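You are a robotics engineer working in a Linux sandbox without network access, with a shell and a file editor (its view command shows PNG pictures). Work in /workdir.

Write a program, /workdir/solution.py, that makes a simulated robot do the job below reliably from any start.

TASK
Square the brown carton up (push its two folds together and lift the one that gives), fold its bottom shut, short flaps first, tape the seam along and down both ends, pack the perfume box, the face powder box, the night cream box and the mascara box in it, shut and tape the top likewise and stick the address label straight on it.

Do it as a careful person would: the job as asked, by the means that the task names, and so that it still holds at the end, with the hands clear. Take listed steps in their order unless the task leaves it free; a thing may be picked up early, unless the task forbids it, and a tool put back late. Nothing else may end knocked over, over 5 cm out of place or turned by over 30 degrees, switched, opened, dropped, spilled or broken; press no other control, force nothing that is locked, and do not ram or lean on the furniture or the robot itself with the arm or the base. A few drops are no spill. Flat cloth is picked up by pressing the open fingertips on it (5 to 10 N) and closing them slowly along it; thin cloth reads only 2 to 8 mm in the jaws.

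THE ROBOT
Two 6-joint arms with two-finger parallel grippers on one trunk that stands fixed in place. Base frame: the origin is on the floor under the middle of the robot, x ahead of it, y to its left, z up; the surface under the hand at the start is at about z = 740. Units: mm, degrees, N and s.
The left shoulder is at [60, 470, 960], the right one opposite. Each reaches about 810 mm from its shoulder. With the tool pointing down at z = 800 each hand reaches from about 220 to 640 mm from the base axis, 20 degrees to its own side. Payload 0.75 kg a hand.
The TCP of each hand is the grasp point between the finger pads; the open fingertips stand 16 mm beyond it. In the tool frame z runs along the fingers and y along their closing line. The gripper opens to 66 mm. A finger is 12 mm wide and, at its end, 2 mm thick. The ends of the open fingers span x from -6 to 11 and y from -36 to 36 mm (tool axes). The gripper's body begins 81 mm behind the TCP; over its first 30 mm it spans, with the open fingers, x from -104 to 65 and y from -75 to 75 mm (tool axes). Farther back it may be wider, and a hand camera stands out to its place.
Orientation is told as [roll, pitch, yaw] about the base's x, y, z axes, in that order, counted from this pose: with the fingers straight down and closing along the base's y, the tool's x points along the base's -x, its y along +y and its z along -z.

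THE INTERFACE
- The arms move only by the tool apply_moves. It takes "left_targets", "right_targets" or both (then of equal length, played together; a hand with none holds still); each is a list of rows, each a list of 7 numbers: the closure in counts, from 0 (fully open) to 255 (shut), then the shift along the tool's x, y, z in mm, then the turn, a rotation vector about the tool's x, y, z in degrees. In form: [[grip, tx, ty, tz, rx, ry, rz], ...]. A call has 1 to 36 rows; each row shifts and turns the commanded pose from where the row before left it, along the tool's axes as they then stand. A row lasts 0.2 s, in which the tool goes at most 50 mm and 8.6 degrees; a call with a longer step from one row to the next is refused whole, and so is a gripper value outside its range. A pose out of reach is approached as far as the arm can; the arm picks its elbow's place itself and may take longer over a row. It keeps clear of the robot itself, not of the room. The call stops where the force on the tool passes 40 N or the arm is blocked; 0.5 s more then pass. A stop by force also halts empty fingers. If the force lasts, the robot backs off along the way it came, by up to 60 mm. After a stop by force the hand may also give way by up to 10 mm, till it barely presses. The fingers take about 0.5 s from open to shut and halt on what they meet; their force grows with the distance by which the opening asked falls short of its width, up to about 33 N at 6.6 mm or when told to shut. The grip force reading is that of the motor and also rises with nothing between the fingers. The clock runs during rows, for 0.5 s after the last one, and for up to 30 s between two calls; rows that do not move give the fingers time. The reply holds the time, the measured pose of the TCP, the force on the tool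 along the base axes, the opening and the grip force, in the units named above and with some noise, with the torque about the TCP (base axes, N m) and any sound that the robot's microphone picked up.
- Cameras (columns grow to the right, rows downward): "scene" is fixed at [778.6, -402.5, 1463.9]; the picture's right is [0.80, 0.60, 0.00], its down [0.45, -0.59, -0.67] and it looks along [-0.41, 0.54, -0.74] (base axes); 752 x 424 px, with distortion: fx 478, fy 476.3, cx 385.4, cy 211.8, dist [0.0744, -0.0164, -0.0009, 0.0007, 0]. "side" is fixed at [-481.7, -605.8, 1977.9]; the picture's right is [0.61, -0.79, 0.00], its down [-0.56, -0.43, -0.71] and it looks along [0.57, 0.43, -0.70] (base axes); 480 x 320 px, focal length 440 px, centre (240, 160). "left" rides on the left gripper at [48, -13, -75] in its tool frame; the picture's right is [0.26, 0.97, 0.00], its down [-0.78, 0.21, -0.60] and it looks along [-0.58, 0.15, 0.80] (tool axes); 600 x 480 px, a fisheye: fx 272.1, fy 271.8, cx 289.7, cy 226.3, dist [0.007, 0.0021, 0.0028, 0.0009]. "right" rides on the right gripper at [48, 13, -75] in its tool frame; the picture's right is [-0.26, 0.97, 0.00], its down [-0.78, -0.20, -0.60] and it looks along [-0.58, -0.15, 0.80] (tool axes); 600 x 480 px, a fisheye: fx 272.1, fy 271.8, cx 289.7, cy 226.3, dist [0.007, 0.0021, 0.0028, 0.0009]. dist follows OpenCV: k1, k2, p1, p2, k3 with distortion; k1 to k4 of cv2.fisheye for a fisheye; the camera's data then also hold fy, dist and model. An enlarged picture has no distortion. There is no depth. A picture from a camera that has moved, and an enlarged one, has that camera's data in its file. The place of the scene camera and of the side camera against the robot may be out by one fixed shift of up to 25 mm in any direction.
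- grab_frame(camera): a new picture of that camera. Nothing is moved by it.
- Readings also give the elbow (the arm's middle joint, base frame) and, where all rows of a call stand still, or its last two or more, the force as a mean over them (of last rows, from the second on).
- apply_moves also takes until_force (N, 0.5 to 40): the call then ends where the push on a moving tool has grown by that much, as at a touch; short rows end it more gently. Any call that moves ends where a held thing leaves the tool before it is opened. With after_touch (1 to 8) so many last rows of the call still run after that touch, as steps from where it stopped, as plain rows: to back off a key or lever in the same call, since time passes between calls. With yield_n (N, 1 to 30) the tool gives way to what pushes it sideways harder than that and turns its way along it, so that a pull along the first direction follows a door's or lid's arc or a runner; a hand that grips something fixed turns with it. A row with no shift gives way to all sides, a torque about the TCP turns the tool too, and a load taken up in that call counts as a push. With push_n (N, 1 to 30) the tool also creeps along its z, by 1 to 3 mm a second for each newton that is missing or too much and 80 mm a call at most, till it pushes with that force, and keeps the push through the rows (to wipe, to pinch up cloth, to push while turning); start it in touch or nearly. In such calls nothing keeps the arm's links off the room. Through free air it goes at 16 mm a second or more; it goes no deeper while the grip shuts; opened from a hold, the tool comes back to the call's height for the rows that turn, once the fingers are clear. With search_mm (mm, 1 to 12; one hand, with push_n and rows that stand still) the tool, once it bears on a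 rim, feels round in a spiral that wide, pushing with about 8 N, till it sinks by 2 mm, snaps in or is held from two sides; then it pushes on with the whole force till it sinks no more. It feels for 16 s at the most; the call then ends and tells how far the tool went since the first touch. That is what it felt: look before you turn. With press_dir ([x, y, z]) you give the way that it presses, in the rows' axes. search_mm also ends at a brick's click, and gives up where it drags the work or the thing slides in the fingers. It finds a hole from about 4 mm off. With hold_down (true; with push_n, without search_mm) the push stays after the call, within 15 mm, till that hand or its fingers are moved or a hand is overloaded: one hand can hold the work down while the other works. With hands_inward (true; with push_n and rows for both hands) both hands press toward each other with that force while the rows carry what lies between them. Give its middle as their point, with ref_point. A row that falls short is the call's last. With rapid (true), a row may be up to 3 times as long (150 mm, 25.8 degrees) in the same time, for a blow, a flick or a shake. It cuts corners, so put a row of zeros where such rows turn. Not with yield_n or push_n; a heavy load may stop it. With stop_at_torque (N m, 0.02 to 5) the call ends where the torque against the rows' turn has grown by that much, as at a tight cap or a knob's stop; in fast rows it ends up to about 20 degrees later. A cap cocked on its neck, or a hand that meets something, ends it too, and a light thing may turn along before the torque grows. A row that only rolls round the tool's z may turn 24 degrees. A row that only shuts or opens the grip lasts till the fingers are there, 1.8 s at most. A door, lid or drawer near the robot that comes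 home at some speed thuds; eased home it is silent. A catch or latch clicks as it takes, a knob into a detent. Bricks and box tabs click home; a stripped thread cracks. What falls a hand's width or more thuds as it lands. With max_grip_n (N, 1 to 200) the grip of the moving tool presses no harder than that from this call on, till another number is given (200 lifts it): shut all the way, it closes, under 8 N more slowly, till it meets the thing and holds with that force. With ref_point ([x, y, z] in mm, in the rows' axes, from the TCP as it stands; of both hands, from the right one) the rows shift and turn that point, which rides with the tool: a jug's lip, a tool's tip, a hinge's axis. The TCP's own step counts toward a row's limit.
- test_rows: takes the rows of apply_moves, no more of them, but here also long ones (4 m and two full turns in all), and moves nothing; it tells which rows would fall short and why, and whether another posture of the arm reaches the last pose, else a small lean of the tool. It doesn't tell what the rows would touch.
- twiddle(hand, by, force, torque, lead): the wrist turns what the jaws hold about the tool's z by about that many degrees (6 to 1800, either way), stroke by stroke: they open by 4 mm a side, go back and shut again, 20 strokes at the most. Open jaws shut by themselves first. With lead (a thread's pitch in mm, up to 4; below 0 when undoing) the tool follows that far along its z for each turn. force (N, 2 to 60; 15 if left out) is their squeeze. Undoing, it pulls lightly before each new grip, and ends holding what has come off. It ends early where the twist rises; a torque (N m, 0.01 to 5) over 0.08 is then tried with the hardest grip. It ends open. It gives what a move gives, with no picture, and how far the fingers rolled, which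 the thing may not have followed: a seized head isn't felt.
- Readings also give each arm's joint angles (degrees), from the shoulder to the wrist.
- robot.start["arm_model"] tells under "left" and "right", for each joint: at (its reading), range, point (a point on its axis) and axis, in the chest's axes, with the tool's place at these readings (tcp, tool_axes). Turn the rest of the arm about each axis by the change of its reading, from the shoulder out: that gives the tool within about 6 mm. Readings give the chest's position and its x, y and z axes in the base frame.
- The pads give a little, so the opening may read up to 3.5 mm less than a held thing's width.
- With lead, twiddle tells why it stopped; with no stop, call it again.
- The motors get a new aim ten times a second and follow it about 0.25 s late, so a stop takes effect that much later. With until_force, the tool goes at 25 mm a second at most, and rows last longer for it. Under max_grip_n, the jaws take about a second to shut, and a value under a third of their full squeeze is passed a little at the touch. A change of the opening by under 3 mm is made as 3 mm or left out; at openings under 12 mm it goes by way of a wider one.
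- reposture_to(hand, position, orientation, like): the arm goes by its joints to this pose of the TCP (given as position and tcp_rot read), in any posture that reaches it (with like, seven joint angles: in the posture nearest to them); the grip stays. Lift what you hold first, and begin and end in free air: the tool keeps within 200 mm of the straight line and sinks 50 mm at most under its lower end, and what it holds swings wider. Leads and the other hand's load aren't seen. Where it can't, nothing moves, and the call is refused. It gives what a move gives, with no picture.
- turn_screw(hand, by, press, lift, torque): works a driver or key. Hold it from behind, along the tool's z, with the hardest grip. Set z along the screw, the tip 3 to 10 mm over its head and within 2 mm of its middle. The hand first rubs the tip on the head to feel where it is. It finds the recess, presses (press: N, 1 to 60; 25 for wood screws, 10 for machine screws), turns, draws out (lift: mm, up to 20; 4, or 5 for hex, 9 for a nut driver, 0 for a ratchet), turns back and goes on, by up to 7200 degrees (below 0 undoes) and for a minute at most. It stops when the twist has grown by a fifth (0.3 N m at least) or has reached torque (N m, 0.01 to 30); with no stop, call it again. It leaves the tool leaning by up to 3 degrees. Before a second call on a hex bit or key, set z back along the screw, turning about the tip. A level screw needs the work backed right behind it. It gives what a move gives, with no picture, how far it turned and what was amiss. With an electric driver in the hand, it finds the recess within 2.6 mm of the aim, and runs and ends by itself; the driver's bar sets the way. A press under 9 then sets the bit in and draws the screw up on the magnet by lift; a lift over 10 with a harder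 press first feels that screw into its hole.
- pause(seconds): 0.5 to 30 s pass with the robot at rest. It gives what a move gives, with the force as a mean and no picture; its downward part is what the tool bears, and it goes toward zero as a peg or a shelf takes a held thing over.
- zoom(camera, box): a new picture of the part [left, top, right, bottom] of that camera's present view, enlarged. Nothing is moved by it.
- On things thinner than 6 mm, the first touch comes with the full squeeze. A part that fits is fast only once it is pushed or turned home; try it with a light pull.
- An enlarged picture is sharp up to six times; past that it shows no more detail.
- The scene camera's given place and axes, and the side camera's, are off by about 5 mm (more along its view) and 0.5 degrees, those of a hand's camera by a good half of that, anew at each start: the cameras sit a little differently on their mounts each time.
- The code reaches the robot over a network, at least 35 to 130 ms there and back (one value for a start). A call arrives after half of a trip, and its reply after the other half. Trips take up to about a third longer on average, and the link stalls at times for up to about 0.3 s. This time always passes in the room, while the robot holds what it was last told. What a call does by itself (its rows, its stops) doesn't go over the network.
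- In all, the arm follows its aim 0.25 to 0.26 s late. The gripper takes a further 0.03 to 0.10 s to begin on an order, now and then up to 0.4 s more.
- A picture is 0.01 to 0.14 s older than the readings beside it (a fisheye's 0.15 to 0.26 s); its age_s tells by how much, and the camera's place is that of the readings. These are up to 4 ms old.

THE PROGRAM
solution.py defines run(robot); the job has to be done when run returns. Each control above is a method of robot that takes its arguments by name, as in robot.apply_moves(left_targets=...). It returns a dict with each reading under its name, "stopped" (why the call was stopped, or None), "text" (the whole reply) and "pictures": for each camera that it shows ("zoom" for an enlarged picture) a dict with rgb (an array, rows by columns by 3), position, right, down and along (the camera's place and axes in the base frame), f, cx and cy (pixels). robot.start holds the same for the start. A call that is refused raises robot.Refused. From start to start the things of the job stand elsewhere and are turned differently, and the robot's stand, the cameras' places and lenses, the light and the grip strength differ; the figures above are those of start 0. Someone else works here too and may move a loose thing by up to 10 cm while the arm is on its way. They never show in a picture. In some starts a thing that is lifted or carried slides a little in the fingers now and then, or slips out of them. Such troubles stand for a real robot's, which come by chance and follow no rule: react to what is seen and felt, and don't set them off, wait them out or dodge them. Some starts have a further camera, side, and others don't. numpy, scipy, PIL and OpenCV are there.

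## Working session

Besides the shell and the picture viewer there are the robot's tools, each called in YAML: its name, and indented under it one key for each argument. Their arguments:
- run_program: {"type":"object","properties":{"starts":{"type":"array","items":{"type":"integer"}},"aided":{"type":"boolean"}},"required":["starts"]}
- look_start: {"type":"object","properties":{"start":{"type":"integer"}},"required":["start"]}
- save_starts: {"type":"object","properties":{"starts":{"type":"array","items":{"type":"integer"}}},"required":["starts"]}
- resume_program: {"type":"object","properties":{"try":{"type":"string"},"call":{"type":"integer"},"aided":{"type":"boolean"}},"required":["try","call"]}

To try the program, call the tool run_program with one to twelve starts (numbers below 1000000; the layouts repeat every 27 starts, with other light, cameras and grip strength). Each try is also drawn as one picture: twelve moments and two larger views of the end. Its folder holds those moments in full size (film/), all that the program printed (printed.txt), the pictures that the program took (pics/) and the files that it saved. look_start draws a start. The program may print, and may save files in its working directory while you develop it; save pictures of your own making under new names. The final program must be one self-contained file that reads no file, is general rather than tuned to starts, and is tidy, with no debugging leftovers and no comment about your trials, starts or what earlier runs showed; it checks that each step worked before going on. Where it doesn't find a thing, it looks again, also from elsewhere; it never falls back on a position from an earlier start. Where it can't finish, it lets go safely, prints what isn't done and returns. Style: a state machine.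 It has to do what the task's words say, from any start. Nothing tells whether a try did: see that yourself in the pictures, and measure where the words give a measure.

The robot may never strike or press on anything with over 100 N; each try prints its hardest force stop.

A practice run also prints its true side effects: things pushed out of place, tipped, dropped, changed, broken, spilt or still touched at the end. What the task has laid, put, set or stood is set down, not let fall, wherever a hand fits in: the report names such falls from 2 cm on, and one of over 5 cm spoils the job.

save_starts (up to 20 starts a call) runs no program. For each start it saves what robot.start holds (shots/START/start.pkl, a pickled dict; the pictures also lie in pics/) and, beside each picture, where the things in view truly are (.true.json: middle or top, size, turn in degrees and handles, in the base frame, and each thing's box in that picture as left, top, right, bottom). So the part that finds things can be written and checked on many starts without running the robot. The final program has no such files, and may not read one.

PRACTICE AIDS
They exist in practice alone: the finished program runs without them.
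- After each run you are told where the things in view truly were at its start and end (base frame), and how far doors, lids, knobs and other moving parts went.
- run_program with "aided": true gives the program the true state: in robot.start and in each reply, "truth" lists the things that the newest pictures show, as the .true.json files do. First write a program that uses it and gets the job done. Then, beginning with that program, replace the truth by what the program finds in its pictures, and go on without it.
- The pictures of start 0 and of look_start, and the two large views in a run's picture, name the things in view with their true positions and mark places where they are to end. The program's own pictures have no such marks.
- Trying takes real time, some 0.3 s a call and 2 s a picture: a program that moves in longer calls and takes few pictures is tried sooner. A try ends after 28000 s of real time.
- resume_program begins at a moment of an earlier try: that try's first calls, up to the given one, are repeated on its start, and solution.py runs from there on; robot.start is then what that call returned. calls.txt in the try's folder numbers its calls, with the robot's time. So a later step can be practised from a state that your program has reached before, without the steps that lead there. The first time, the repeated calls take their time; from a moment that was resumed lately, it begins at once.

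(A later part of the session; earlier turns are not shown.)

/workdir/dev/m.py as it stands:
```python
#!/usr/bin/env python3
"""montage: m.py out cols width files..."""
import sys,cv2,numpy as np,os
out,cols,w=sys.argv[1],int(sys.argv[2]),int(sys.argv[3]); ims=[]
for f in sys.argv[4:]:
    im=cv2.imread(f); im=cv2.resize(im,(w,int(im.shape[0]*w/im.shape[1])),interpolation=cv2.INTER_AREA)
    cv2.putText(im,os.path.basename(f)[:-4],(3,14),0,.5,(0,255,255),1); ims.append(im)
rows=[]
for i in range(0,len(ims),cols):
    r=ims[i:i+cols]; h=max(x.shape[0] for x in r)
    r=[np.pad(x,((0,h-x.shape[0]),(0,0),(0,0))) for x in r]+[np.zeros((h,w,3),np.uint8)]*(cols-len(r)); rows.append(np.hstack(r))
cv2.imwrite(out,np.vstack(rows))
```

View /workdir/v/a.png

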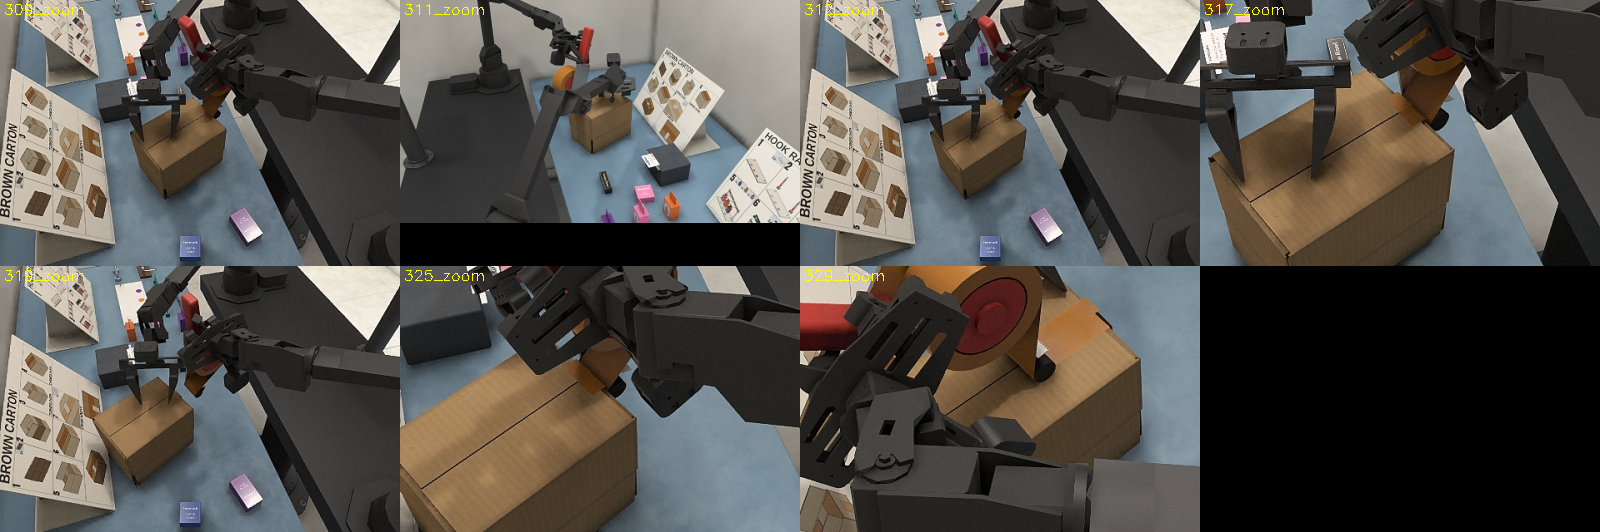

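```bash
cd /workdir && ls dev runs | head -100
```

```text
dev:
cal1.py
cal2.py
cal3.py
core.py
dbg.py
last.sh
layouts.py
lib0.py
m.py
mk.sh
off.py
ov.py
p_1cam.py
p_2room.py
study1.py
t.py

runs:
002_start0
004_start0
005_start0
006_start1
006_start12
007_start1
008_start1
009_start1
010_start1
011_start1
012_start1
013_start1
014_start1
015_start1
016_start1
017_start1
018_start1
019_start1
020_start1
021_start1
022_start1
023_start1
024_start1
025_start1
026_start1
027_start1
028_start1
029_start1
030_start1
031_start1
032_start1
033_start1
034_start1
035_start1
036_start1
037_start1
038_start1
039_start1
040_start1
041_start1
042_start1
043_start1
044_start1
045_start1
046_start1
047_start1
048_start1
049_start1
050_start1
```

```bash
cd /workdir && cat dev/core.py
```

```text
import numpy as np
import cv2
from scipy.optimize import least_squares
from scipy.spatial.distance import cdist
from scipy.spatial.transform import Rotation

TABLE = 740.0
EX, EY, EZ = np.eye(3)
TOOL_DOWN = np.diag([-1.0, 1.0, -1.0])
STRETCHED = 12.0    # rows stall where the wrist is bent less than this


class Trouble(Exception):
    """A step did not work."""


# ---------------------------------------------------------------- geometry

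def vec(*a):
    return np.array(a if len(a) > 1 else a[0], float)


def unit(v):
    v = vec(v)
    return v / np.linalg.norm(v)


def cross(a, b):
    return np.array([a[1] * b[2] - a[2] * b[1], a[2] * b[0] - a[0] * b[2], a[0] * b[1] - a[1] * b[0]])


def rot(v):
    """Rotation matrix of a rotation vector in degrees."""
    return cv2.Rodrigues(np.radians(vec(v)))[0]


def rotvec(R):
    return Rotation.from_matrix(R).as_rotvec(degrees=True)


def tool_axes(z, x=None, y=None):
    """Tool orientation from the fingers' direction and a rough x or y axis."""
    z = unit(z)
    if x is None:
        x = cross(vec(y), z)
    x = unit(vec(x) - z * (vec(x) @ z))
    return np.stack([x, cross(z, x), z], 1)


def sind(a):
    return np.sin(np.radians(a))


def cosd(a):
    return np.cos(np.radians(a))


def wrap(a, period=360.0):
    return (a + period / 2) % period - period / 2


class Pose:
    """A place and an orientation."""

    def __init__(self, p=(0, 0, 0), R=None):
        self.p = vec(p)
        self.R = np.eye(3) if R is None else R

    def __matmul__(self, o):
        if isinstance(o, Pose):
            return Pose(self.p + self.R @ o.p, self.R @ o.R)
        return vec(o) @ self.R.T + self.p

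    def inv(self):
        return Pose(-self.R.T @ self.p, self.R.T)

    def shifted(self, d):
        return Pose(self.p + vec(d), self.R)

    def back(self, d):
        return Pose(self.p - d * self.R[:, 2], self.R)

    def turned(self, v, about):
        Q = rot(v)
        return Pose(vec(about) + Q @ (self.p - vec(about)), Q @ self.R)

    def toward(self, o, t):
        return Pose(self.p + t * (o.p - self.p), rot(t * rotvec(o.R @ self.R.T)) @ self.R)

    def gap(self, o):
        return np.linalg.norm(o.p - self.p), np.linalg.norm(rotvec(o.R @ self.R.T))


# ---------------------------------------------------------------- arms

class Arm:
    """One arm: kinematics, its joints' give and friction, and where it was last told to be."""

    JOINTS = [0, 1, 3, 4, 5, 6]
    GIVE = vec(0.68, 0.22, 0.2, 0.9, 0.45, 4.8)          # degrees per N m
    FRICTION = vec(0.1, 0.7, 0.39, 0.14, 0.17, 0.17)     # degrees of lag

    def __init__(self, name, start):
        m, chest = start["arm_model"][name], vec(start["chest position"])
        self.name, self.side = name, 1 if name == "left" else -1
        self.at = vec(m["at"])[self.JOINTS]
        self.limits = vec(m["range"])[self.JOINTS]
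        self.points = vec(m["point"])[self.JOINTS] + chest
        self.axes = np.array([unit(m["axis"][i]) for i in self.JOINTS])
        u, _, vt = np.linalg.svd(vec(m["tool_axes"]).T)
        self.home = Pose(vec(m["tcp"]) + chest, u @ vt)
        self.offset = np.zeros(6)
        self.load = (0.0, np.zeros(3))
        self.grip = 0
        self.lag = np.zeros(6)
        self.trim = np.zeros(6)
        self.read(start)
        self.guess_aim()
        self.q_goal = self.q + self.offset

    def chain(self, q):
        R, t, points, axes = np.eye(3), np.zeros(3), np.empty((6, 3)), np.empty((6, 3))
        turn = self.axes * np.radians(q - self.at)[:, None]
        for i in range(6):
            points[i], axes[i] = R @ self.points[i] + t, R @ self.axes[i]
            R = R @ cv2.Rodrigues(turn[i])[0]
            t = points[i] - R @ self.points[i]
        return Pose(R @ self.home.p + t, R @ self.home.R), points, axes

    def fk(self, q):
        return self.chain(q)[0]

    def ik(self, goal, q, rounds=40):
        """Joint angles for a pose, from a first guess, and by how much they miss it."""
        q = vec(q)
        for _ in range(rounds):
            pose, points, axes = self.chain(q)
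            e = np.concatenate([goal.p - pose.p, 200 * np.radians(rotvec(goal.R @ pose.R.T))])
            if e @ e < 0.002:
                break
            J = np.vstack([np.cross(axes, pose.p - points).T, 200 * axes.T])
            d = np.degrees(J.T @ np.linalg.solve(J @ J.T + 30 * np.eye(6), e))
            q = np.clip(q + d * min(1, 20 / np.abs(d).max()), *self.limits.T)
        return q, np.linalg.norm(e)

    def postures(self, goal):
        """The joint angles that reach a pose with the elbow up: one set for each way of the wrist."""
        shoulder, elbow, wrist = self.points[[1, 2, 4]]
        a, b = np.linalg.norm(elbow - shoulder), np.linalg.norm(wrist - elbow)
        w = goal.back(np.linalg.norm(self.home.p - wrist)).p - shoulder
        d = np.linalg.norm(w)
        if not 80 < d < a + b - 1:
            return []
        rise = np.degrees(np.arcsin(w[2] / d))
        upper = rise + np.degrees(np.arccos((a * a + d * d - b * b) / (2 * a * d)))
        fore = rise - np.degrees(np.arccos((b * b + d * d - a * a) / (2 * b * d)))
        heading = np.degrees(np.arctan2(w[1], w[0]))
        M = (rot(heading * EZ) @ rot(-fore * EY)).T @ goal.R @ rot(-90 * EY)
        roll, pitch, twist = np.degrees([np.arctan2(M[1, 0], -M[2, 0]), np.arccos(np.clip(M[0, 0], -1, 1)),
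                                         np.arctan2(M[0, 1], M[0, 2])])
        out = []
        for sign, half in ((1, 0), (-1, 180)):
            q = vec(-self.side * heading, 78.7 - upper, 11.3 + upper - fore,
                    wrap(half - self.side * roll), sign * pitch, wrap(half - self.side * twist))
            if np.all(q > self.limits[:, 0]) and np.all(q < self.limits[:, 1]):
                out.append(q)
        return out

    def follow(self, poses, q):
        """The joint angles along a path, beginning near q; None if the arm cannot follow it."""
        out = []
        for pose in poses:
            q_new, miss = self.ik(pose, q, 12)
            if miss > 1 or (out and np.abs(q_new - q).max() > 25):
                return None
            q = q_new
            out.append(q)
        return np.array(out)

    def entries(self, poses):
        """The ways in which the arm can follow a path, the one with the least swing first."""
        ways = [self.follow(poses, q) for q in self.postures(poses[0])]
        ways = [w for w in ways if w is not None and np.abs(w[:, 4]).min() > STRETCHED + 2
                and np.all(w > self.limits[:, 0] + 3) and np.all(w < self.limits[:, 1] - 3)]
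        return sorted(ways, key=lambda w: np.abs(w[0] - self.q_goal).sum() + np.abs(np.diff(w, axis=0)).sum())

    def read(self, reply):
        n = self.name
        turn = Rotation.from_euler("xyz", reply[n + "_tcp_rot"], degrees=True).as_matrix()
        self.reading = Pose(reply[n + "_position"], turn @ TOOL_DOWN)
        self.q = self.ik(self.reading, vec(reply[n + "_joint angles"])[self.JOINTS], 3)[0]
        self.width = reply[n + "_width"]
        self.force = vec(reply.get(n + "_mean force", reply[n + "_contact_force"]))
        self.moment = vec(reply[n + "_moment"])

    @property
    def pose(self):
        """Where the tool truly is."""
        return self.fk(self.q + self.offset)

    def sag(self, q, push=None):
        """How far the joints give under the arm's weight, its load and a push of the tool."""
        pose, P, axes = self.chain(q)
        weights = [(0.4 * P[1] + 0.6 * P[2], 0.48, 2), (0.4 * P[2] + 0.6 * P[3], 0.2, 3),
                   (0.4 * P[3] + 0.6 * P[4], 0.25, 4), (P[5], 0.07, 5), (pose.back(110).p, 0.42, 6),
                   (pose @ self.load[1], self.load[0], 6)]
        forces = [(at, -9.81 * kg * EZ, n) for at, kg, n in weights]
        if push is not None:
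            forces.append((pose @ push[1], -vec(push[0]), 6))
        torque = np.zeros(6)
        for at, f, n in forces:
            torque[:n] += np.sum(axes[:n] * np.cross(at - P[:n], f), 1) / 1000
        return self.GIVE * torque

    def rows(self, poses, grips, pushes):
        """Rows that take the true tool through these poses; notes the new aim."""
        q, rows = self.q_goal, []
        for goal, grip, push in zip(poses, grips, pushes):
            q_new, miss = self.ik(goal, q) if isinstance(goal, Pose) else (goal, 0)
            if miss > 6:
                raise Trouble("the %s arm does not reach %s" % (self.name, goal.p.round()))
            self.lag = np.clip(self.lag + (q_new - q) / 0.12, -1, 1)
            q = q_new
            self.q_aim = q - self.offset - self.sag(q, push) + self.FRICTION * self.lag + self.trim
            aim = self.fk(self.q_aim)
            step = self.aim.inv() @ aim
            shift, turn = step.p, rotvec(step.R)
            scale = min(1, 49.5 / max(np.linalg.norm(shift), 1e-6), 8.5 / max(np.linalg.norm(turn), 1e-6))
            self.aim = self.aim @ Pose(shift * scale, rot(turn * scale))
            self.grip = self.grip if grip is None else grip
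            rows.append([int(self.grip)] + (np.r_[shift, turn] * scale).tolist())
        self.q_goal = q
        return rows

    def learn(self, gain=0.7):
        """After a move through free air, take what is left of the miss into the trim."""
        miss = self.q_goal - self.offset - self.q
        if np.abs(miss).max() < 2.5:
            self.trim = np.clip(self.trim + gain * miss, -1.5, 1.5)

    def guess_aim(self):
        """After a stop, work out the aim from the force that the motors report."""
        pose, P, axes = self.chain(self.q)
        torque = np.sum(axes * (np.cross(pose.p - P, self.force) / 1000 + self.moment), 1)
        self.q_aim = self.q - self.sag(self.q) - self.GIVE * torque
        self.aim = self.fk(self.q_aim)
        self.q_goal, self.lag = self.q + self.offset, np.zeros(6)

    @property
    def goal(self):
        """Where the tool was last sent."""
        return self.fk(self.q_goal)


def sample(start, ways, step, turn=6.0):
    """Poses along straight legs through the ways, at most so far apart."""
    out = []
    for way in ways:
        mm, deg = start.gap(way)
        n = max(1, int(np.ceil(max(mm / step, deg / turn))))
        out += [start.toward(way, (i + 1) / n) for i in range(n)]
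        start = way
    return out


class Rig:
    """Both arms, moved in true coordinates."""

    def __init__(self, robot):
        self.robot = robot
        self.left, self.right = Arm("left", robot.start), Arm("right", robot.start)
        self.arms = (self.left, self.right)
        self.reply = robot.start

    def note(self, reply):
        self.reply = reply
        for arm in self.arms:
            arm.read(reply)
        return reply

    def play(self, tracks, grips=None, pushes=None, free=False, **options):
        """Play lists of poses, one pose a row, on one or both arms. Returns why it stopped, or None."""
        n = max(len(t) for t in tracks.values())

        def padded(items):
            items = items if isinstance(items, list) else [items]
            return items + items[-1:] * (n - len(items))

        rows = {arm: arm.rows(padded(track), padded((grips or {}).get(arm)), padded((pushes or {}).get(arm)))
                for arm, track in tracks.items()}
        for i in range(0, n, 36):
            targets = {arm.name + "_targets": r[i:i + 36] for arm, r in rows.items()}
            stopped = self.note(self.robot.apply_moves(**targets, **options))["stopped"]
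            if stopped:
                self.note(self.robot.pause(seconds=0.6))
                for arm in tracks:
                    arm.guess_aim()
                return stopped
        if free:
            for arm in tracks:
                arm.learn()
        return None

    def move(self, arm, *ways, step=30.0, turn=6.0, grip=None, push=None, **options):
        return self.play({arm: sample(arm.goal, ways, step, turn)}, {arm: grip}, {arm: push}, **options)

    def move_both(self, left, right, step=30.0, turn=6.0, **options):
        return self.play({self.left: sample(self.left.goal, left, step, turn),
                          self.right: sample(self.right.goal, right, step, turn)}, **options)

    def swing(self, arm, q, grip=None):
        """Go to these joint angles, all joints turning evenly. Returns why it did not get there, or None."""
        line = np.linspace(arm.q_goal, q, 41)
        stretched = np.flatnonzero(np.abs(line[:, 4]) < STRETCHED)
        if not len(stretched):
            return self.glide(arm, q, grip)
        first, last = line[np.clip(stretched[[0, -1]] + (-1, 1), 0, 40)]
        why = self.glide(arm, first, grip)
        for stop in np.linspace(first, last, int(np.abs(last - first).max() / 60) + 2)[1:]:
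            why = why or self.reposture(arm, stop)
        return why or self.glide(arm, q, grip)

    def glide(self, arm, q, grip):
        n = int(np.abs(q - arm.q_goal).sum() / 3) + 2
        track, last = [], arm.q_goal
        for t in np.linspace(0, 1, n)[1:]:
            here = arm.q_goal + t * (q - arm.q_goal)
            mm, deg = arm.fk(last).gap(arm.fk(here))
            if mm > 25 or deg > 4.5 or np.abs(here - last).max() > 5 or t == 1:
                track.append(here)
                last = here
        return self.play({arm: track}, {arm: grip}, free=True) or self.strayed(arm)

    def reposture(self, arm, q):
        """Take the wrist through its stretched position, where rows would stall."""
        arm.rows([q], [None], [None])
        arm.aim = arm.fk(arm.q_aim)
        turn = Rotation.from_matrix(arm.aim.R @ TOOL_DOWN).as_euler("xyz", degrees=True)
        try:
            self.note(self.robot.reposture_to(hand=arm.name, position=arm.aim.p.tolist(), orientation=turn.tolist(),
                                              like=np.insert(arm.q_aim, 2, 0).tolist()))
        except self.robot.Refused as e:
            print("refused", q, e)  # DEV
            arm.guess_aim()
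            return "refused"
        return self.strayed(arm)

    def strayed(self, arm):
        mm, deg = arm.pose.gap(arm.goal)
        if mm > 20 or deg > 12 or np.abs(arm.q + arm.offset - arm.q_goal).max() > 20:
            arm.guess_aim()
            return "strayed"
        return None

    def set_grip(self, arm, grip, **options):
        arm.grip = grip
        self.note(self.robot.apply_moves(**{arm.name + "_targets": [[int(grip), 0, 0, 0, 0, 0, 0]]}, **options))
```

```bash
cd /workdir && cat dev/p_1cam.py dev/p_2room.py
```

```text
# ---------------------------------------------------------------- cameras

class View:
    """A picture with its lens and the place it was taken from."""

    def __init__(self, picture):
        self.rgb = picture["rgb"]
        u, _, vt = np.linalg.svd(vec([picture[k] for k in ("right", "down", "along")]).T)
        self.pose = Pose(picture["position"], u @ vt)
        self.f = vec(picture["f"], picture.get("fy", picture["f"]))
        self.centre = vec(picture["cx"], picture["cy"])
        self.fisheye = picture.get("model") == "fisheye"
        self.dist = vec(list(picture.get("dist", ())) + [0] * 5)[:5]

    def bend(self, t):
        k, s = self.dist, t * t
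        return 1 + s * (k[0] + s * (k[1] + s * (k[2] + s * k[3])))

    def warp(self, a, b):
        k1, k2, p1, p2, k3 = self.dist
        s = np.minimum(a * a + b * b, 2.0)
        return 1 + s * (k1 + s * (k2 + s * k3)), 2 * p1 * a * b + p2 * (s + 2 * a * a), p1 * (s + 2 * b * b) + 2 * p2 * a * b

    def project(self, points, pose=None):
        x, y, z = np.moveaxis((pose or self.pose).inv() @ points, -1, 0)
        if self.fisheye:
            r = np.hypot(x, y) + 1e-9
            t = np.arctan2(r, z)
            scale = t * self.bend(t) / r
            a, b = x * scale, y * scale
        else:
            a, b = x / np.maximum(z, 1e-3), y / np.maximum(z, 1e-3)
            gain, da, db = self.warp(a, b)
            a, b = a * gain + da, b * gain + db
        return np.stack([a, b], -1) * self.f + self.centre

    def rays(self, pixels):
        a0, b0 = np.moveaxis((vec(pixels) - self.centre) / self.f, -1, 0)
        if self.fisheye:
            t = r = np.hypot(a0, b0) + 1e-9
            for _ in range(5):
                t = r / self.bend(t)
            d = np.stack([a0 * np.sin(t) / r, b0 * np.sin(t) / r, np.cos(t)], -1)
        else:
            a, b = a0, b0
            for _ in range(6):
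                gain, da, db = self.warp(a, b)
                a, b = (a0 - da) / gain, (b0 - db) / gain
            d = np.stack([a, b, np.ones_like(a)], -1)
        return (d / np.linalg.norm(d, axis=-1, keepdims=True)) @ self.pose.R.T

    def on_level(self, pixels, z):
        d = self.rays(pixels)
        return self.pose.p + d * ((z - self.pose.p[2]) / d[..., 2:])

    def pick(self, image, pixels):
        """The image's values at these pixels."""
        p = np.asarray(pixels, np.float32)
        grid = p.reshape(-1, p.shape[-2] if p.ndim > 1 else 1, 2)
        return cv2.remap(image, grid, None, cv2.INTER_LINEAR).reshape(p.shape[:-1] + image.shape[2:])


# ---------------------------------------------------------------- keeping clear

def shell(x0, x1, y0, y1, z0, z1, pitch=22.0):
    """Points all over the faces of a block, as balls of no size."""
    axes = [np.linspace(a, b, int(np.ceil((b - a) / pitch)) + 1) for a, b in ((x0, x1), (y0, y1), (z0, z1))]
    grid = np.stack(np.meshgrid(*axes, indexing="ij"), -1).reshape(-1, 3)
    grid = grid[((grid == grid.min(0)) | (grid == grid.max(0))).any(1)]
    return np.c_[grid, np.zeros(len(grid))]


PALM = np.vstack([shell(-24, 28, -75, 75, -111, -77), shell(20, 68, -28, 28, -98, -72),
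                  shell(-104, -44, -22, 22, -152, -105), shell(-44, -20, -22, 22, -105, -85),
                  [[0, 0, -135, 32], [0, 0, -165, 32], [0, 0, -200, 38]]])


def fingers(width):
    """Balls along the edges of both fingers at this opening."""
    balls = []
    for t in np.linspace(0, 1, 5):
        for x in (-1 - 24 * t, 10 + 20 * t):
            for y in (width / 2, width / 2 + 2 + 26 * t):
                balls += [[x, y, 16 - 76 * t, 0], [x, -y, 16 - 76 * t, 0]]
    return vec(balls)


class Block:
    """A box in the room: its middle pose and its size."""

    def __init__(self, pose, size):
        self.pose, self.size = pose, vec(size)

    @classmethod
    def standing(cls, xy, yaw, size):
        return cls(Pose((xy[0], xy[1], TABLE + size[2] / 2), rot(yaw * EZ)), size)

    def distance(self, points):
        d = np.abs((points - self.pose.p) @ self.pose.R) - self.size / 2
        return np.linalg.norm(np.maximum(d, 0), axis=-1) + np.minimum(d.max(-1), 0)


class Room:
    """What the arms have to keep clear of, and ways round it."""

    def __init__(self, rig):
        self.rig = rig
        self.blocks = {"table": Block(Pose((700, 0, TABLE - 50)), (1000, 3000, 100)),
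                       "deck": Block(Pose((-122, 0, 738)), (600, 3000, 200))}
        self.carried = {arm: np.zeros((0, 4)) for arm in rig.arms}
        self.random = np.random.default_rng(0)

    def body(self, arm, q, width=None):
        """The arm, its hand and what it carries, as balls (x, y, z, radius)."""
        pose, joints, _ = arm.chain(q)
        width = (66 if arm.grip < 200 else arm.width) if width is None else width
        hand = np.vstack([PALM, fingers(width), self.carried[arm]])
        t = np.linspace(0, 1, 8)[:, None]
        links = np.vstack([joints[1] + (joints[2] - joints[1]) * t[4:], joints[2] + (joints[4] - joints[2]) * t])
        return np.vstack([np.c_[pose @ hand[:, :3], hand[:, 3]], np.c_[links, np.full(len(links), 36.0)]])

    def gaps(self, arm, q, width=None, other=None, but=()):
        """The distance from the arm at these joint angles to each thing, and to the balls of the other arm."""
        balls = self.body(arm, q, width)
        gaps = {name: (block.distance(balls[:, :3]) - balls[:, 3]).min()
                for name, block in self.blocks.items() if name not in but}
        if other is not None:
            gaps["other arm"] = (cdist(balls[:, :3], other[:, :3]) - balls[:, 3:] - other[:, 3]).min() - 8
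        return gaps

    def partner(self, arm):
        other = self.rig.right if arm is self.rig.left else self.rig.left
        return self.body(other, other.q_goal)

    def clearance(self, arm, qs, width=None, other=None, but=()):
        return min(min(self.gaps(arm, q, width, other, but).values()) for q in qs)

    def route(self, arm, goal, width=None, margin=30.0):
        """Joint angles to pass on a free way to the goal."""
        other, start = self.partner(arm), arm.q_goal
        ends = [self.gaps(arm, q, width, other) for q in (start, goal)]

        def free(q):
            away = [np.abs(q - end).max() for end in (start, goal)]
            gaps = self.gaps(arm, q, width, other)
            if abs(q[4]) < STRETCHED + 2 and gaps["other arm"] < 110 and away[0] > 15:
                return False
            return all(gap >= min(margin, *(e[name] - 4 + 0.4 * a for e, a in zip(ends, away))) for name, gap in gaps.items())

        def joined(a, b):
            n = int(np.abs((b - a) * (1, 1, 1, 0.5, 0.5, 0.3)).sum() / 2.5) + 2
            return all(free(a + t * (b - a)) for t in self.random.permutation(np.linspace(0, 1, n)))

        if joined(start, goal):
            return [goal]
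        trees = [[start]], [[goal]]
        for attempt in range(600):
            spread = vec(20, 25, 25, 30, 30, 30) * min(1.5, 0.3 + attempt / 60)
            q = start + self.random.random() * (goal - start) + spread * self.random.normal(size=6)
            q = np.clip(q, arm.limits[:, 0] + 8, arm.limits[:, 1] - 8)
            tcp = arm.fk(q).p
            if not (150 < tcp[0] < 680 and tcp[2] < 1300 and abs(q[0]) < 85 and free(q)):
                continue
            links = []
            for tree in trees:
                near = sorted(tree, key=lambda way: np.abs(way[-1] - q).sum())[:3]
                links.append(next((way for way in near if joined(way[-1], q)), None))
            if links[0] and links[1]:
                return links[0][1:] + [q] + links[1][::-1]
            for tree, way in zip(trees, links):
                if way:
                    tree.append(way + [q])
        raise Trouble("no free way for the %s arm" % arm.name)

    def travel(self, arm, q, grip=None):
        """Take the arm to these joint angles without touching anything."""
        for _ in range(3):
            why = None
            for stop in self.route(arm, q, None if grip is None else 66):
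                why = why or self.rig.swing(arm, stop, grip)
            if not why:
                return
            print("travel", arm.name, why, arm.q, stop)  # DEV
        raise Trouble("the %s arm did not get to its place: %s" % (arm.name, why))

    def choose(self, arm, paths, width=None, but=(), other=None, enough=15.0):
        """Of several paths, the best that the arm can follow: (path, joint angles along it, clearance)."""
        best = None
        for rank, path in enumerate(paths):
            if not all(arm.postures(pose) for pose in path[::3] + path[-1:]):
                continue
            for qs in arm.entries(path):
                gap = self.clearance(arm, qs, width, other, but)
                score = min(gap, enough) - 0.3 * rank - 0.004 * np.abs(qs[0] - arm.q_goal).sum()
                if best is None or score > best[0]:
                    best = score, path, qs, gap
            if best and best[0] > enough - 0.3 * rank - 0.5:
                break
        if best is None:
            raise Trouble("the %s arm does not reach %s" % (arm.name, paths[0][-1].p.round()))
        return best[1:]
```

```bash
cd /workdir && cat dev/dbg.py; cat dev/mk.sh dev/last.sh
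```

```text
# ---- dev only
import pickle, time, os
np.set_printoptions(precision=1,suppress=True,linewidth=200)
Pose.__repr__=lambda s:'%s z%s y%s'%(s.p.round(1),(s.R[:,2]*100).round(),(s.R[:,1]*100).round())
OFF={1:([0.82,-0.13,-0.14,-1.1,-0.61,5.31],[-0.81,0.28,-0.55,1.49,1.48,-5.46])}
def mkrig(robot,s=1):
    if 'arm_model' not in robot.start: robot.start['arm_model']=pickle.load(open('/workdir/shots/%d/start.pkl'%s,'rb'))['arm_model']
    g=Rig(robot); g.left.offset,g.right.offset=map(vec,OFF[s])
    g.note(robot.pause(seconds=.8))
    for a in g.arms: a.guess_aim(); a.grip=0 if a.width>62 else 255
    return g
def show(g,tag='',arms=None):
    print(tag,'t',g.reply['time_s'],g.reply['stopped'] or '',[l for l in g.reply['text'].split('\n') if 'sound' in l or 'heard' in l] or '')
    for a in arms or g.arms: print('   ',a.name[0],a.pose,'e',a.pose.p-a.goal.p,'F',a.force,'w',a.width)
def truth(g,cam='scene',box=None,show=True):
    r=g.robot.zoom(camera=cam,box=box) if box else g.robot.grab_frame(camera=cam)
    T={t['name'].replace('brown carton','c'):t for t in r.get('truth',[])}
    if show: print('    T',' | '.join('%s %s'%(n[2:].replace(' flap','').replace('bottom','B').replace('top','T'),t['now']) for n,t in T.items() if 'now' in t),*[(T[k].get('centre',T[k].get('top')),T[k]['yaw'],T[k].get('tilt')) for k in('c','c inside') if k in T])
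    return T
def campose(a): return a.pose@Pose((48,-13*a.side,-75),np.array([[.26*a.side,.97,0],[-.78,.21*a.side,-.6],[-.58,.15*a.side,.8]]).T)
def peek(g,a,P,half=60,show=True):
    c=campose(a).inv()@vec(P); r=np.hypot(c[0],c[1]); t=np.arctan2(r,c[2])*272/r; u,v=290+c[0]*t,226+c[1]*t
    u,v=np.clip(u,half,600-half),np.clip(v,half,480-half)
    return truth(g,a.name,[int(u-half),int(v-half),int(u+half),int(v+half)],show)
def end(): print('-'*1500)
CP={'left wall':(101.7,0,0),'right wall':(-101.7,0,0),'back wall':(0,71.7,0)}
CV={'left bottom flap':(100,0,-42),'right bottom flap':(-100,0,-42),'left top flap':(100,0,42),'right top flap':(-100,0,42),
    'front bottom flap':(0,-70,-46),'back bottom flap':(0,70,-46),'front top flap':(0,-70,46),'back top flap':(0,70,46)}
def cpose(T):
    A=[];B=[]
    for k,p in CP.items():
        if 'c '+k in T: A.append(p);B.append(T['c '+k]['centre'])
    for k,p in CV.items():
        if 'c '+k in T: A.append(p);B.append(T['c '+k]['pivot'])
    if 'c' in T: A.append((0,-71.7,0));B.append(T['c']['centre'])
    A=vec(A);B=vec(B); R=Rotation.align_vectors(B-B.mean(0),A-A.mean(0))[0].as_matrix()
    return Pose(B.mean(0)-R@A.mean(0),R)
def flaps(T): return ' '.join('%s=%s'%(''.join(w[0] for w in n.split()[1:3]),t['now']) for n,t in sorted(T.items()) if 'now' in t)
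def go(g,a,P,grip=None):
    qs=a.postures(P)
    if not qs: raise Trouble('no posture %s'%P)
    q=min(qs,key=lambda q:np.abs(q-a.q_goal).sum()); g.swing(a,q,grip); return q
def snap(g,a,box=None):
    r=g.robot.zoom(camera=a.name,box=box) if box else g.robot.grab_frame(camera=a.name)
    v=View(r['pictures']['zoom' if box else a.name]); v.pose=a.pose@(a.reading.inv()@v.pose); return v
def ortho(v,F,u0,u1,v0,v1,S=4,name=None,step=10):
    u,w=np.meshgrid(np.arange(u0*S,u1*S)/S,np.arange(v1*S,v0*S,-1)/S)
    im=v.pick(v.rgb,v.project(F@np.stack([u,w,0*u],-1))).copy()
    for a in range(u0,u1,step): cv2.line(im,((a-u0)*S,0),((a-u0)*S,9999 if a%(2*step)==0 else 8),(0,255,255),1); cv2.putText(im,str(a),((a-u0)*S,18),0,.35,(255,255,255))
    for a in range(v0,v1,step): cv2.line(im,(0,(v1-a)*S),(9999 if a%(2*step)==0 else 8,(v1-a)*S),(0,255,255),1); cv2.putText(im,str(a),(8,(v1-a)*S),0,.35,(255,255,255))
    if name: cv2.imwrite(name,im[...,::-1])
    return im
HOLD=Pose((232.3,-34.7,0)).inv()@Pose((49,0,-7.5),tool_axes((sind(20),0,-cosd(20)),x=(-1,0,0)))
def gunp(p,a,m=EY,n=EZ):
    gx=-(cosd(a)*m+sind(a)*n); gy=-sind(a)*m+cosd(a)*n; return Pose(p,np.stack([gx,gy,cross(gx,gy)],1))
def lookp(a,eye,target,xhint):
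    d=unit(vec(target)-vec(eye)); Rm=tool_axes(d,x=xhint)@rot((0,10,0)); return Pose(eye,Rm)@Pose((-48,13*a.side,75))
def zoomat(g,a,P,half=60):
    c=campose(a).inv()@vec(P); r=np.hypot(c[0],c[1]); t=np.arctan2(r,c[2])*272/r; u,v=290+c[0]*t,226+c[1]*t
    u,v=np.clip(u,half,600-half),np.clip(v,half,480-half)
    return snap(g,a,[int(u-half),int(v-half),int(u+half),int(v+half)])
def szoom(g,P,half=50,cam='scene'):
    if not hasattr(g,'sv'): g.sv={k:View(v) for k,v in pickle.load(open('/workdir/shots/1/start.pkl','rb'))['pictures'].items()}
    u,v=g.sv[cam].project(vec(P)); return truth(g,cam,[int(u-half*1.3),int(v-half),int(u+half*1.3),int(v+half)],0)
def TT(g,cams=('scene','side')):
    """truth from several cameras merged"""
    T={}
    for c in cams:
        try: T.update(truth(g,c,[100,0,600,400] if c=='scene' else [60,20,420,300] if c=='side' else None,0))
        except g.robot.Refused: pass
    return T
def walls(T):
    return {k[2:]:(t['centre'],t.get('now')) for k,t in T.items() if k=='c' or k.endswith('wall')}
def enter(g,a,ways,grip=None):
    path=[ways[0]]+sample(ways[0],ways[1:],20,5); e=a.entries(path)
    if not e: raise Trouble('no entry %s %s'%(a.name,[a.postures(w) for w in (ways[0],ways[-1])]))
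    g.swing(a,e[0][0],grip); return e[0][0]
TIP=vec(4.5,0,16)
def station(T):
    """upright frame of the standing carton: x along the seam (away from the robot), origin on the table"""
    c=cpose(T); x=c.R[:,0]*np.sign(c.R[0,0]+c.R[1,0]); return Pose((c.p[0],c.p[1],TABLE),rot(np.degrees(np.arctan2(x[1],x[0]))*EZ))
def dense(ways,step=20): return [ways[0]]+sample(ways[0],ways[1:],step,5)
def reach(room,a,ways,grip=None,but=('carton',)):
    path,qs,gap=room.choose(a,[dense(ways)],but=but); room.travel(a,qs[0],grip); return gap
def heading(S): return np.degrees(np.arctan2(S.R[1,0],S.R[0,0]))
def gunballs():
    """the gun as balls in the roller-centred frame"""
    b=[(0,0,z,13) for z in(-17,0,17)]+[(-11,24,z,8) for z in(-22,0,22)]+[(x-232,35,0,18) for x in range(-50,70,25)]
    b+=[(-112+40*cosd(a),60+40*sind(a),z,16) for a in range(0,360,36) for z in(-14,14)]+[(x,y,z,12) for x,y in((-25,10),(-50,20),(-150,30)) for z in(-18,18)]
    return vec(b)
def carry_gun(room,a):
    b=gunballs(); room.carried[a]=np.c_[HOLD.inv()@b[:,:3],b[:,3]]; a.load=(0.33,HOLD.inv()@vec(-102,45,0))
def take_gun(g,room,H=vec(331,392,769)):
    L=g.left; G=Pose(H+(48,0,-7),tool_axes((sind(20),0,-cosd(20)),x=(-1,0,0)))
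    reach(room,L,[G.back(100),G],0); g.move(L,G.back(50),free=True)
    g.move(L,G,step=10); g.set_grip(L,255); hold=Pose(H).inv()@G; N=H+(240,-33,-29)
    def gun(s,r=None,d=(0,0,0)): return Pose(H).turned(EX*(45*s if r is None else r),N).turned(EY*45*s,N).shifted(d)
    L.load=(0.15,hold.inv()@vec(130,10,0))
    g.play({L:[gun(s,d=(-20*s,0,0))@hold for s in np.linspace(0,1,16)[1:]]}); carry_gun(room,L)
    g.play({L:[gun(1,45+45*s,d=(-20,0,80*s))@hold for s in np.linspace(0,1,12)[1:]]})
def says(g): return [l for l in g.reply['text'].split('\n') if not l.startswith(('left','right','chest','time','stops so'))]
ROLLER=HOLD.inv().p
def gunhold(g,T,tag=''):
    """true hold (TCP in the roller-centred frame) from truth; turn about the closing axis and shift only"""
    L=g.left; t=T['red tape gun']; P=L.pose.inv()@vec([t['handles'][0],t['centre']]); M=vec([(-232.3,34.7,0),(-139.3,52.7,0)])
    def H(x): return (HOLD.inv().turned(x[0]*EY,(0,0,0))).shifted((x[1],x[2],x[3]))
    x=least_squares(lambda x:(H(x)@M-P).ravel(),np.zeros(4)); print(tag,'slip',x.x,'res',x.fun)
    return H(x.x).inv()
#!/bin/bash
# mk.sh < experiment : builds solution.py from the parts plus stdin
cd /workdir; cat dev/core.py $(ls dev/p_*.py 2>/dev/null) dev/dbg.py - > solution.py; python3 -m py_compile solution.py
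#!/bin/bash
# last.sh [cols width]: print output of the newest run and make a montage of its pictures
cd /workdir; d=$(ls -dt runs/*/ | head -1); echo $d; grep -v '^-----' $d/printed.txt | cut -c1-${W:-200}
f=$(ls $d/pics/*.png 2>/dev/null| grep -v '/000_'); [ -n "$f" ] && dev/m.py v/a.png ${1:-4} ${2:-400} $f; tail -1 $d/calls.txt
```

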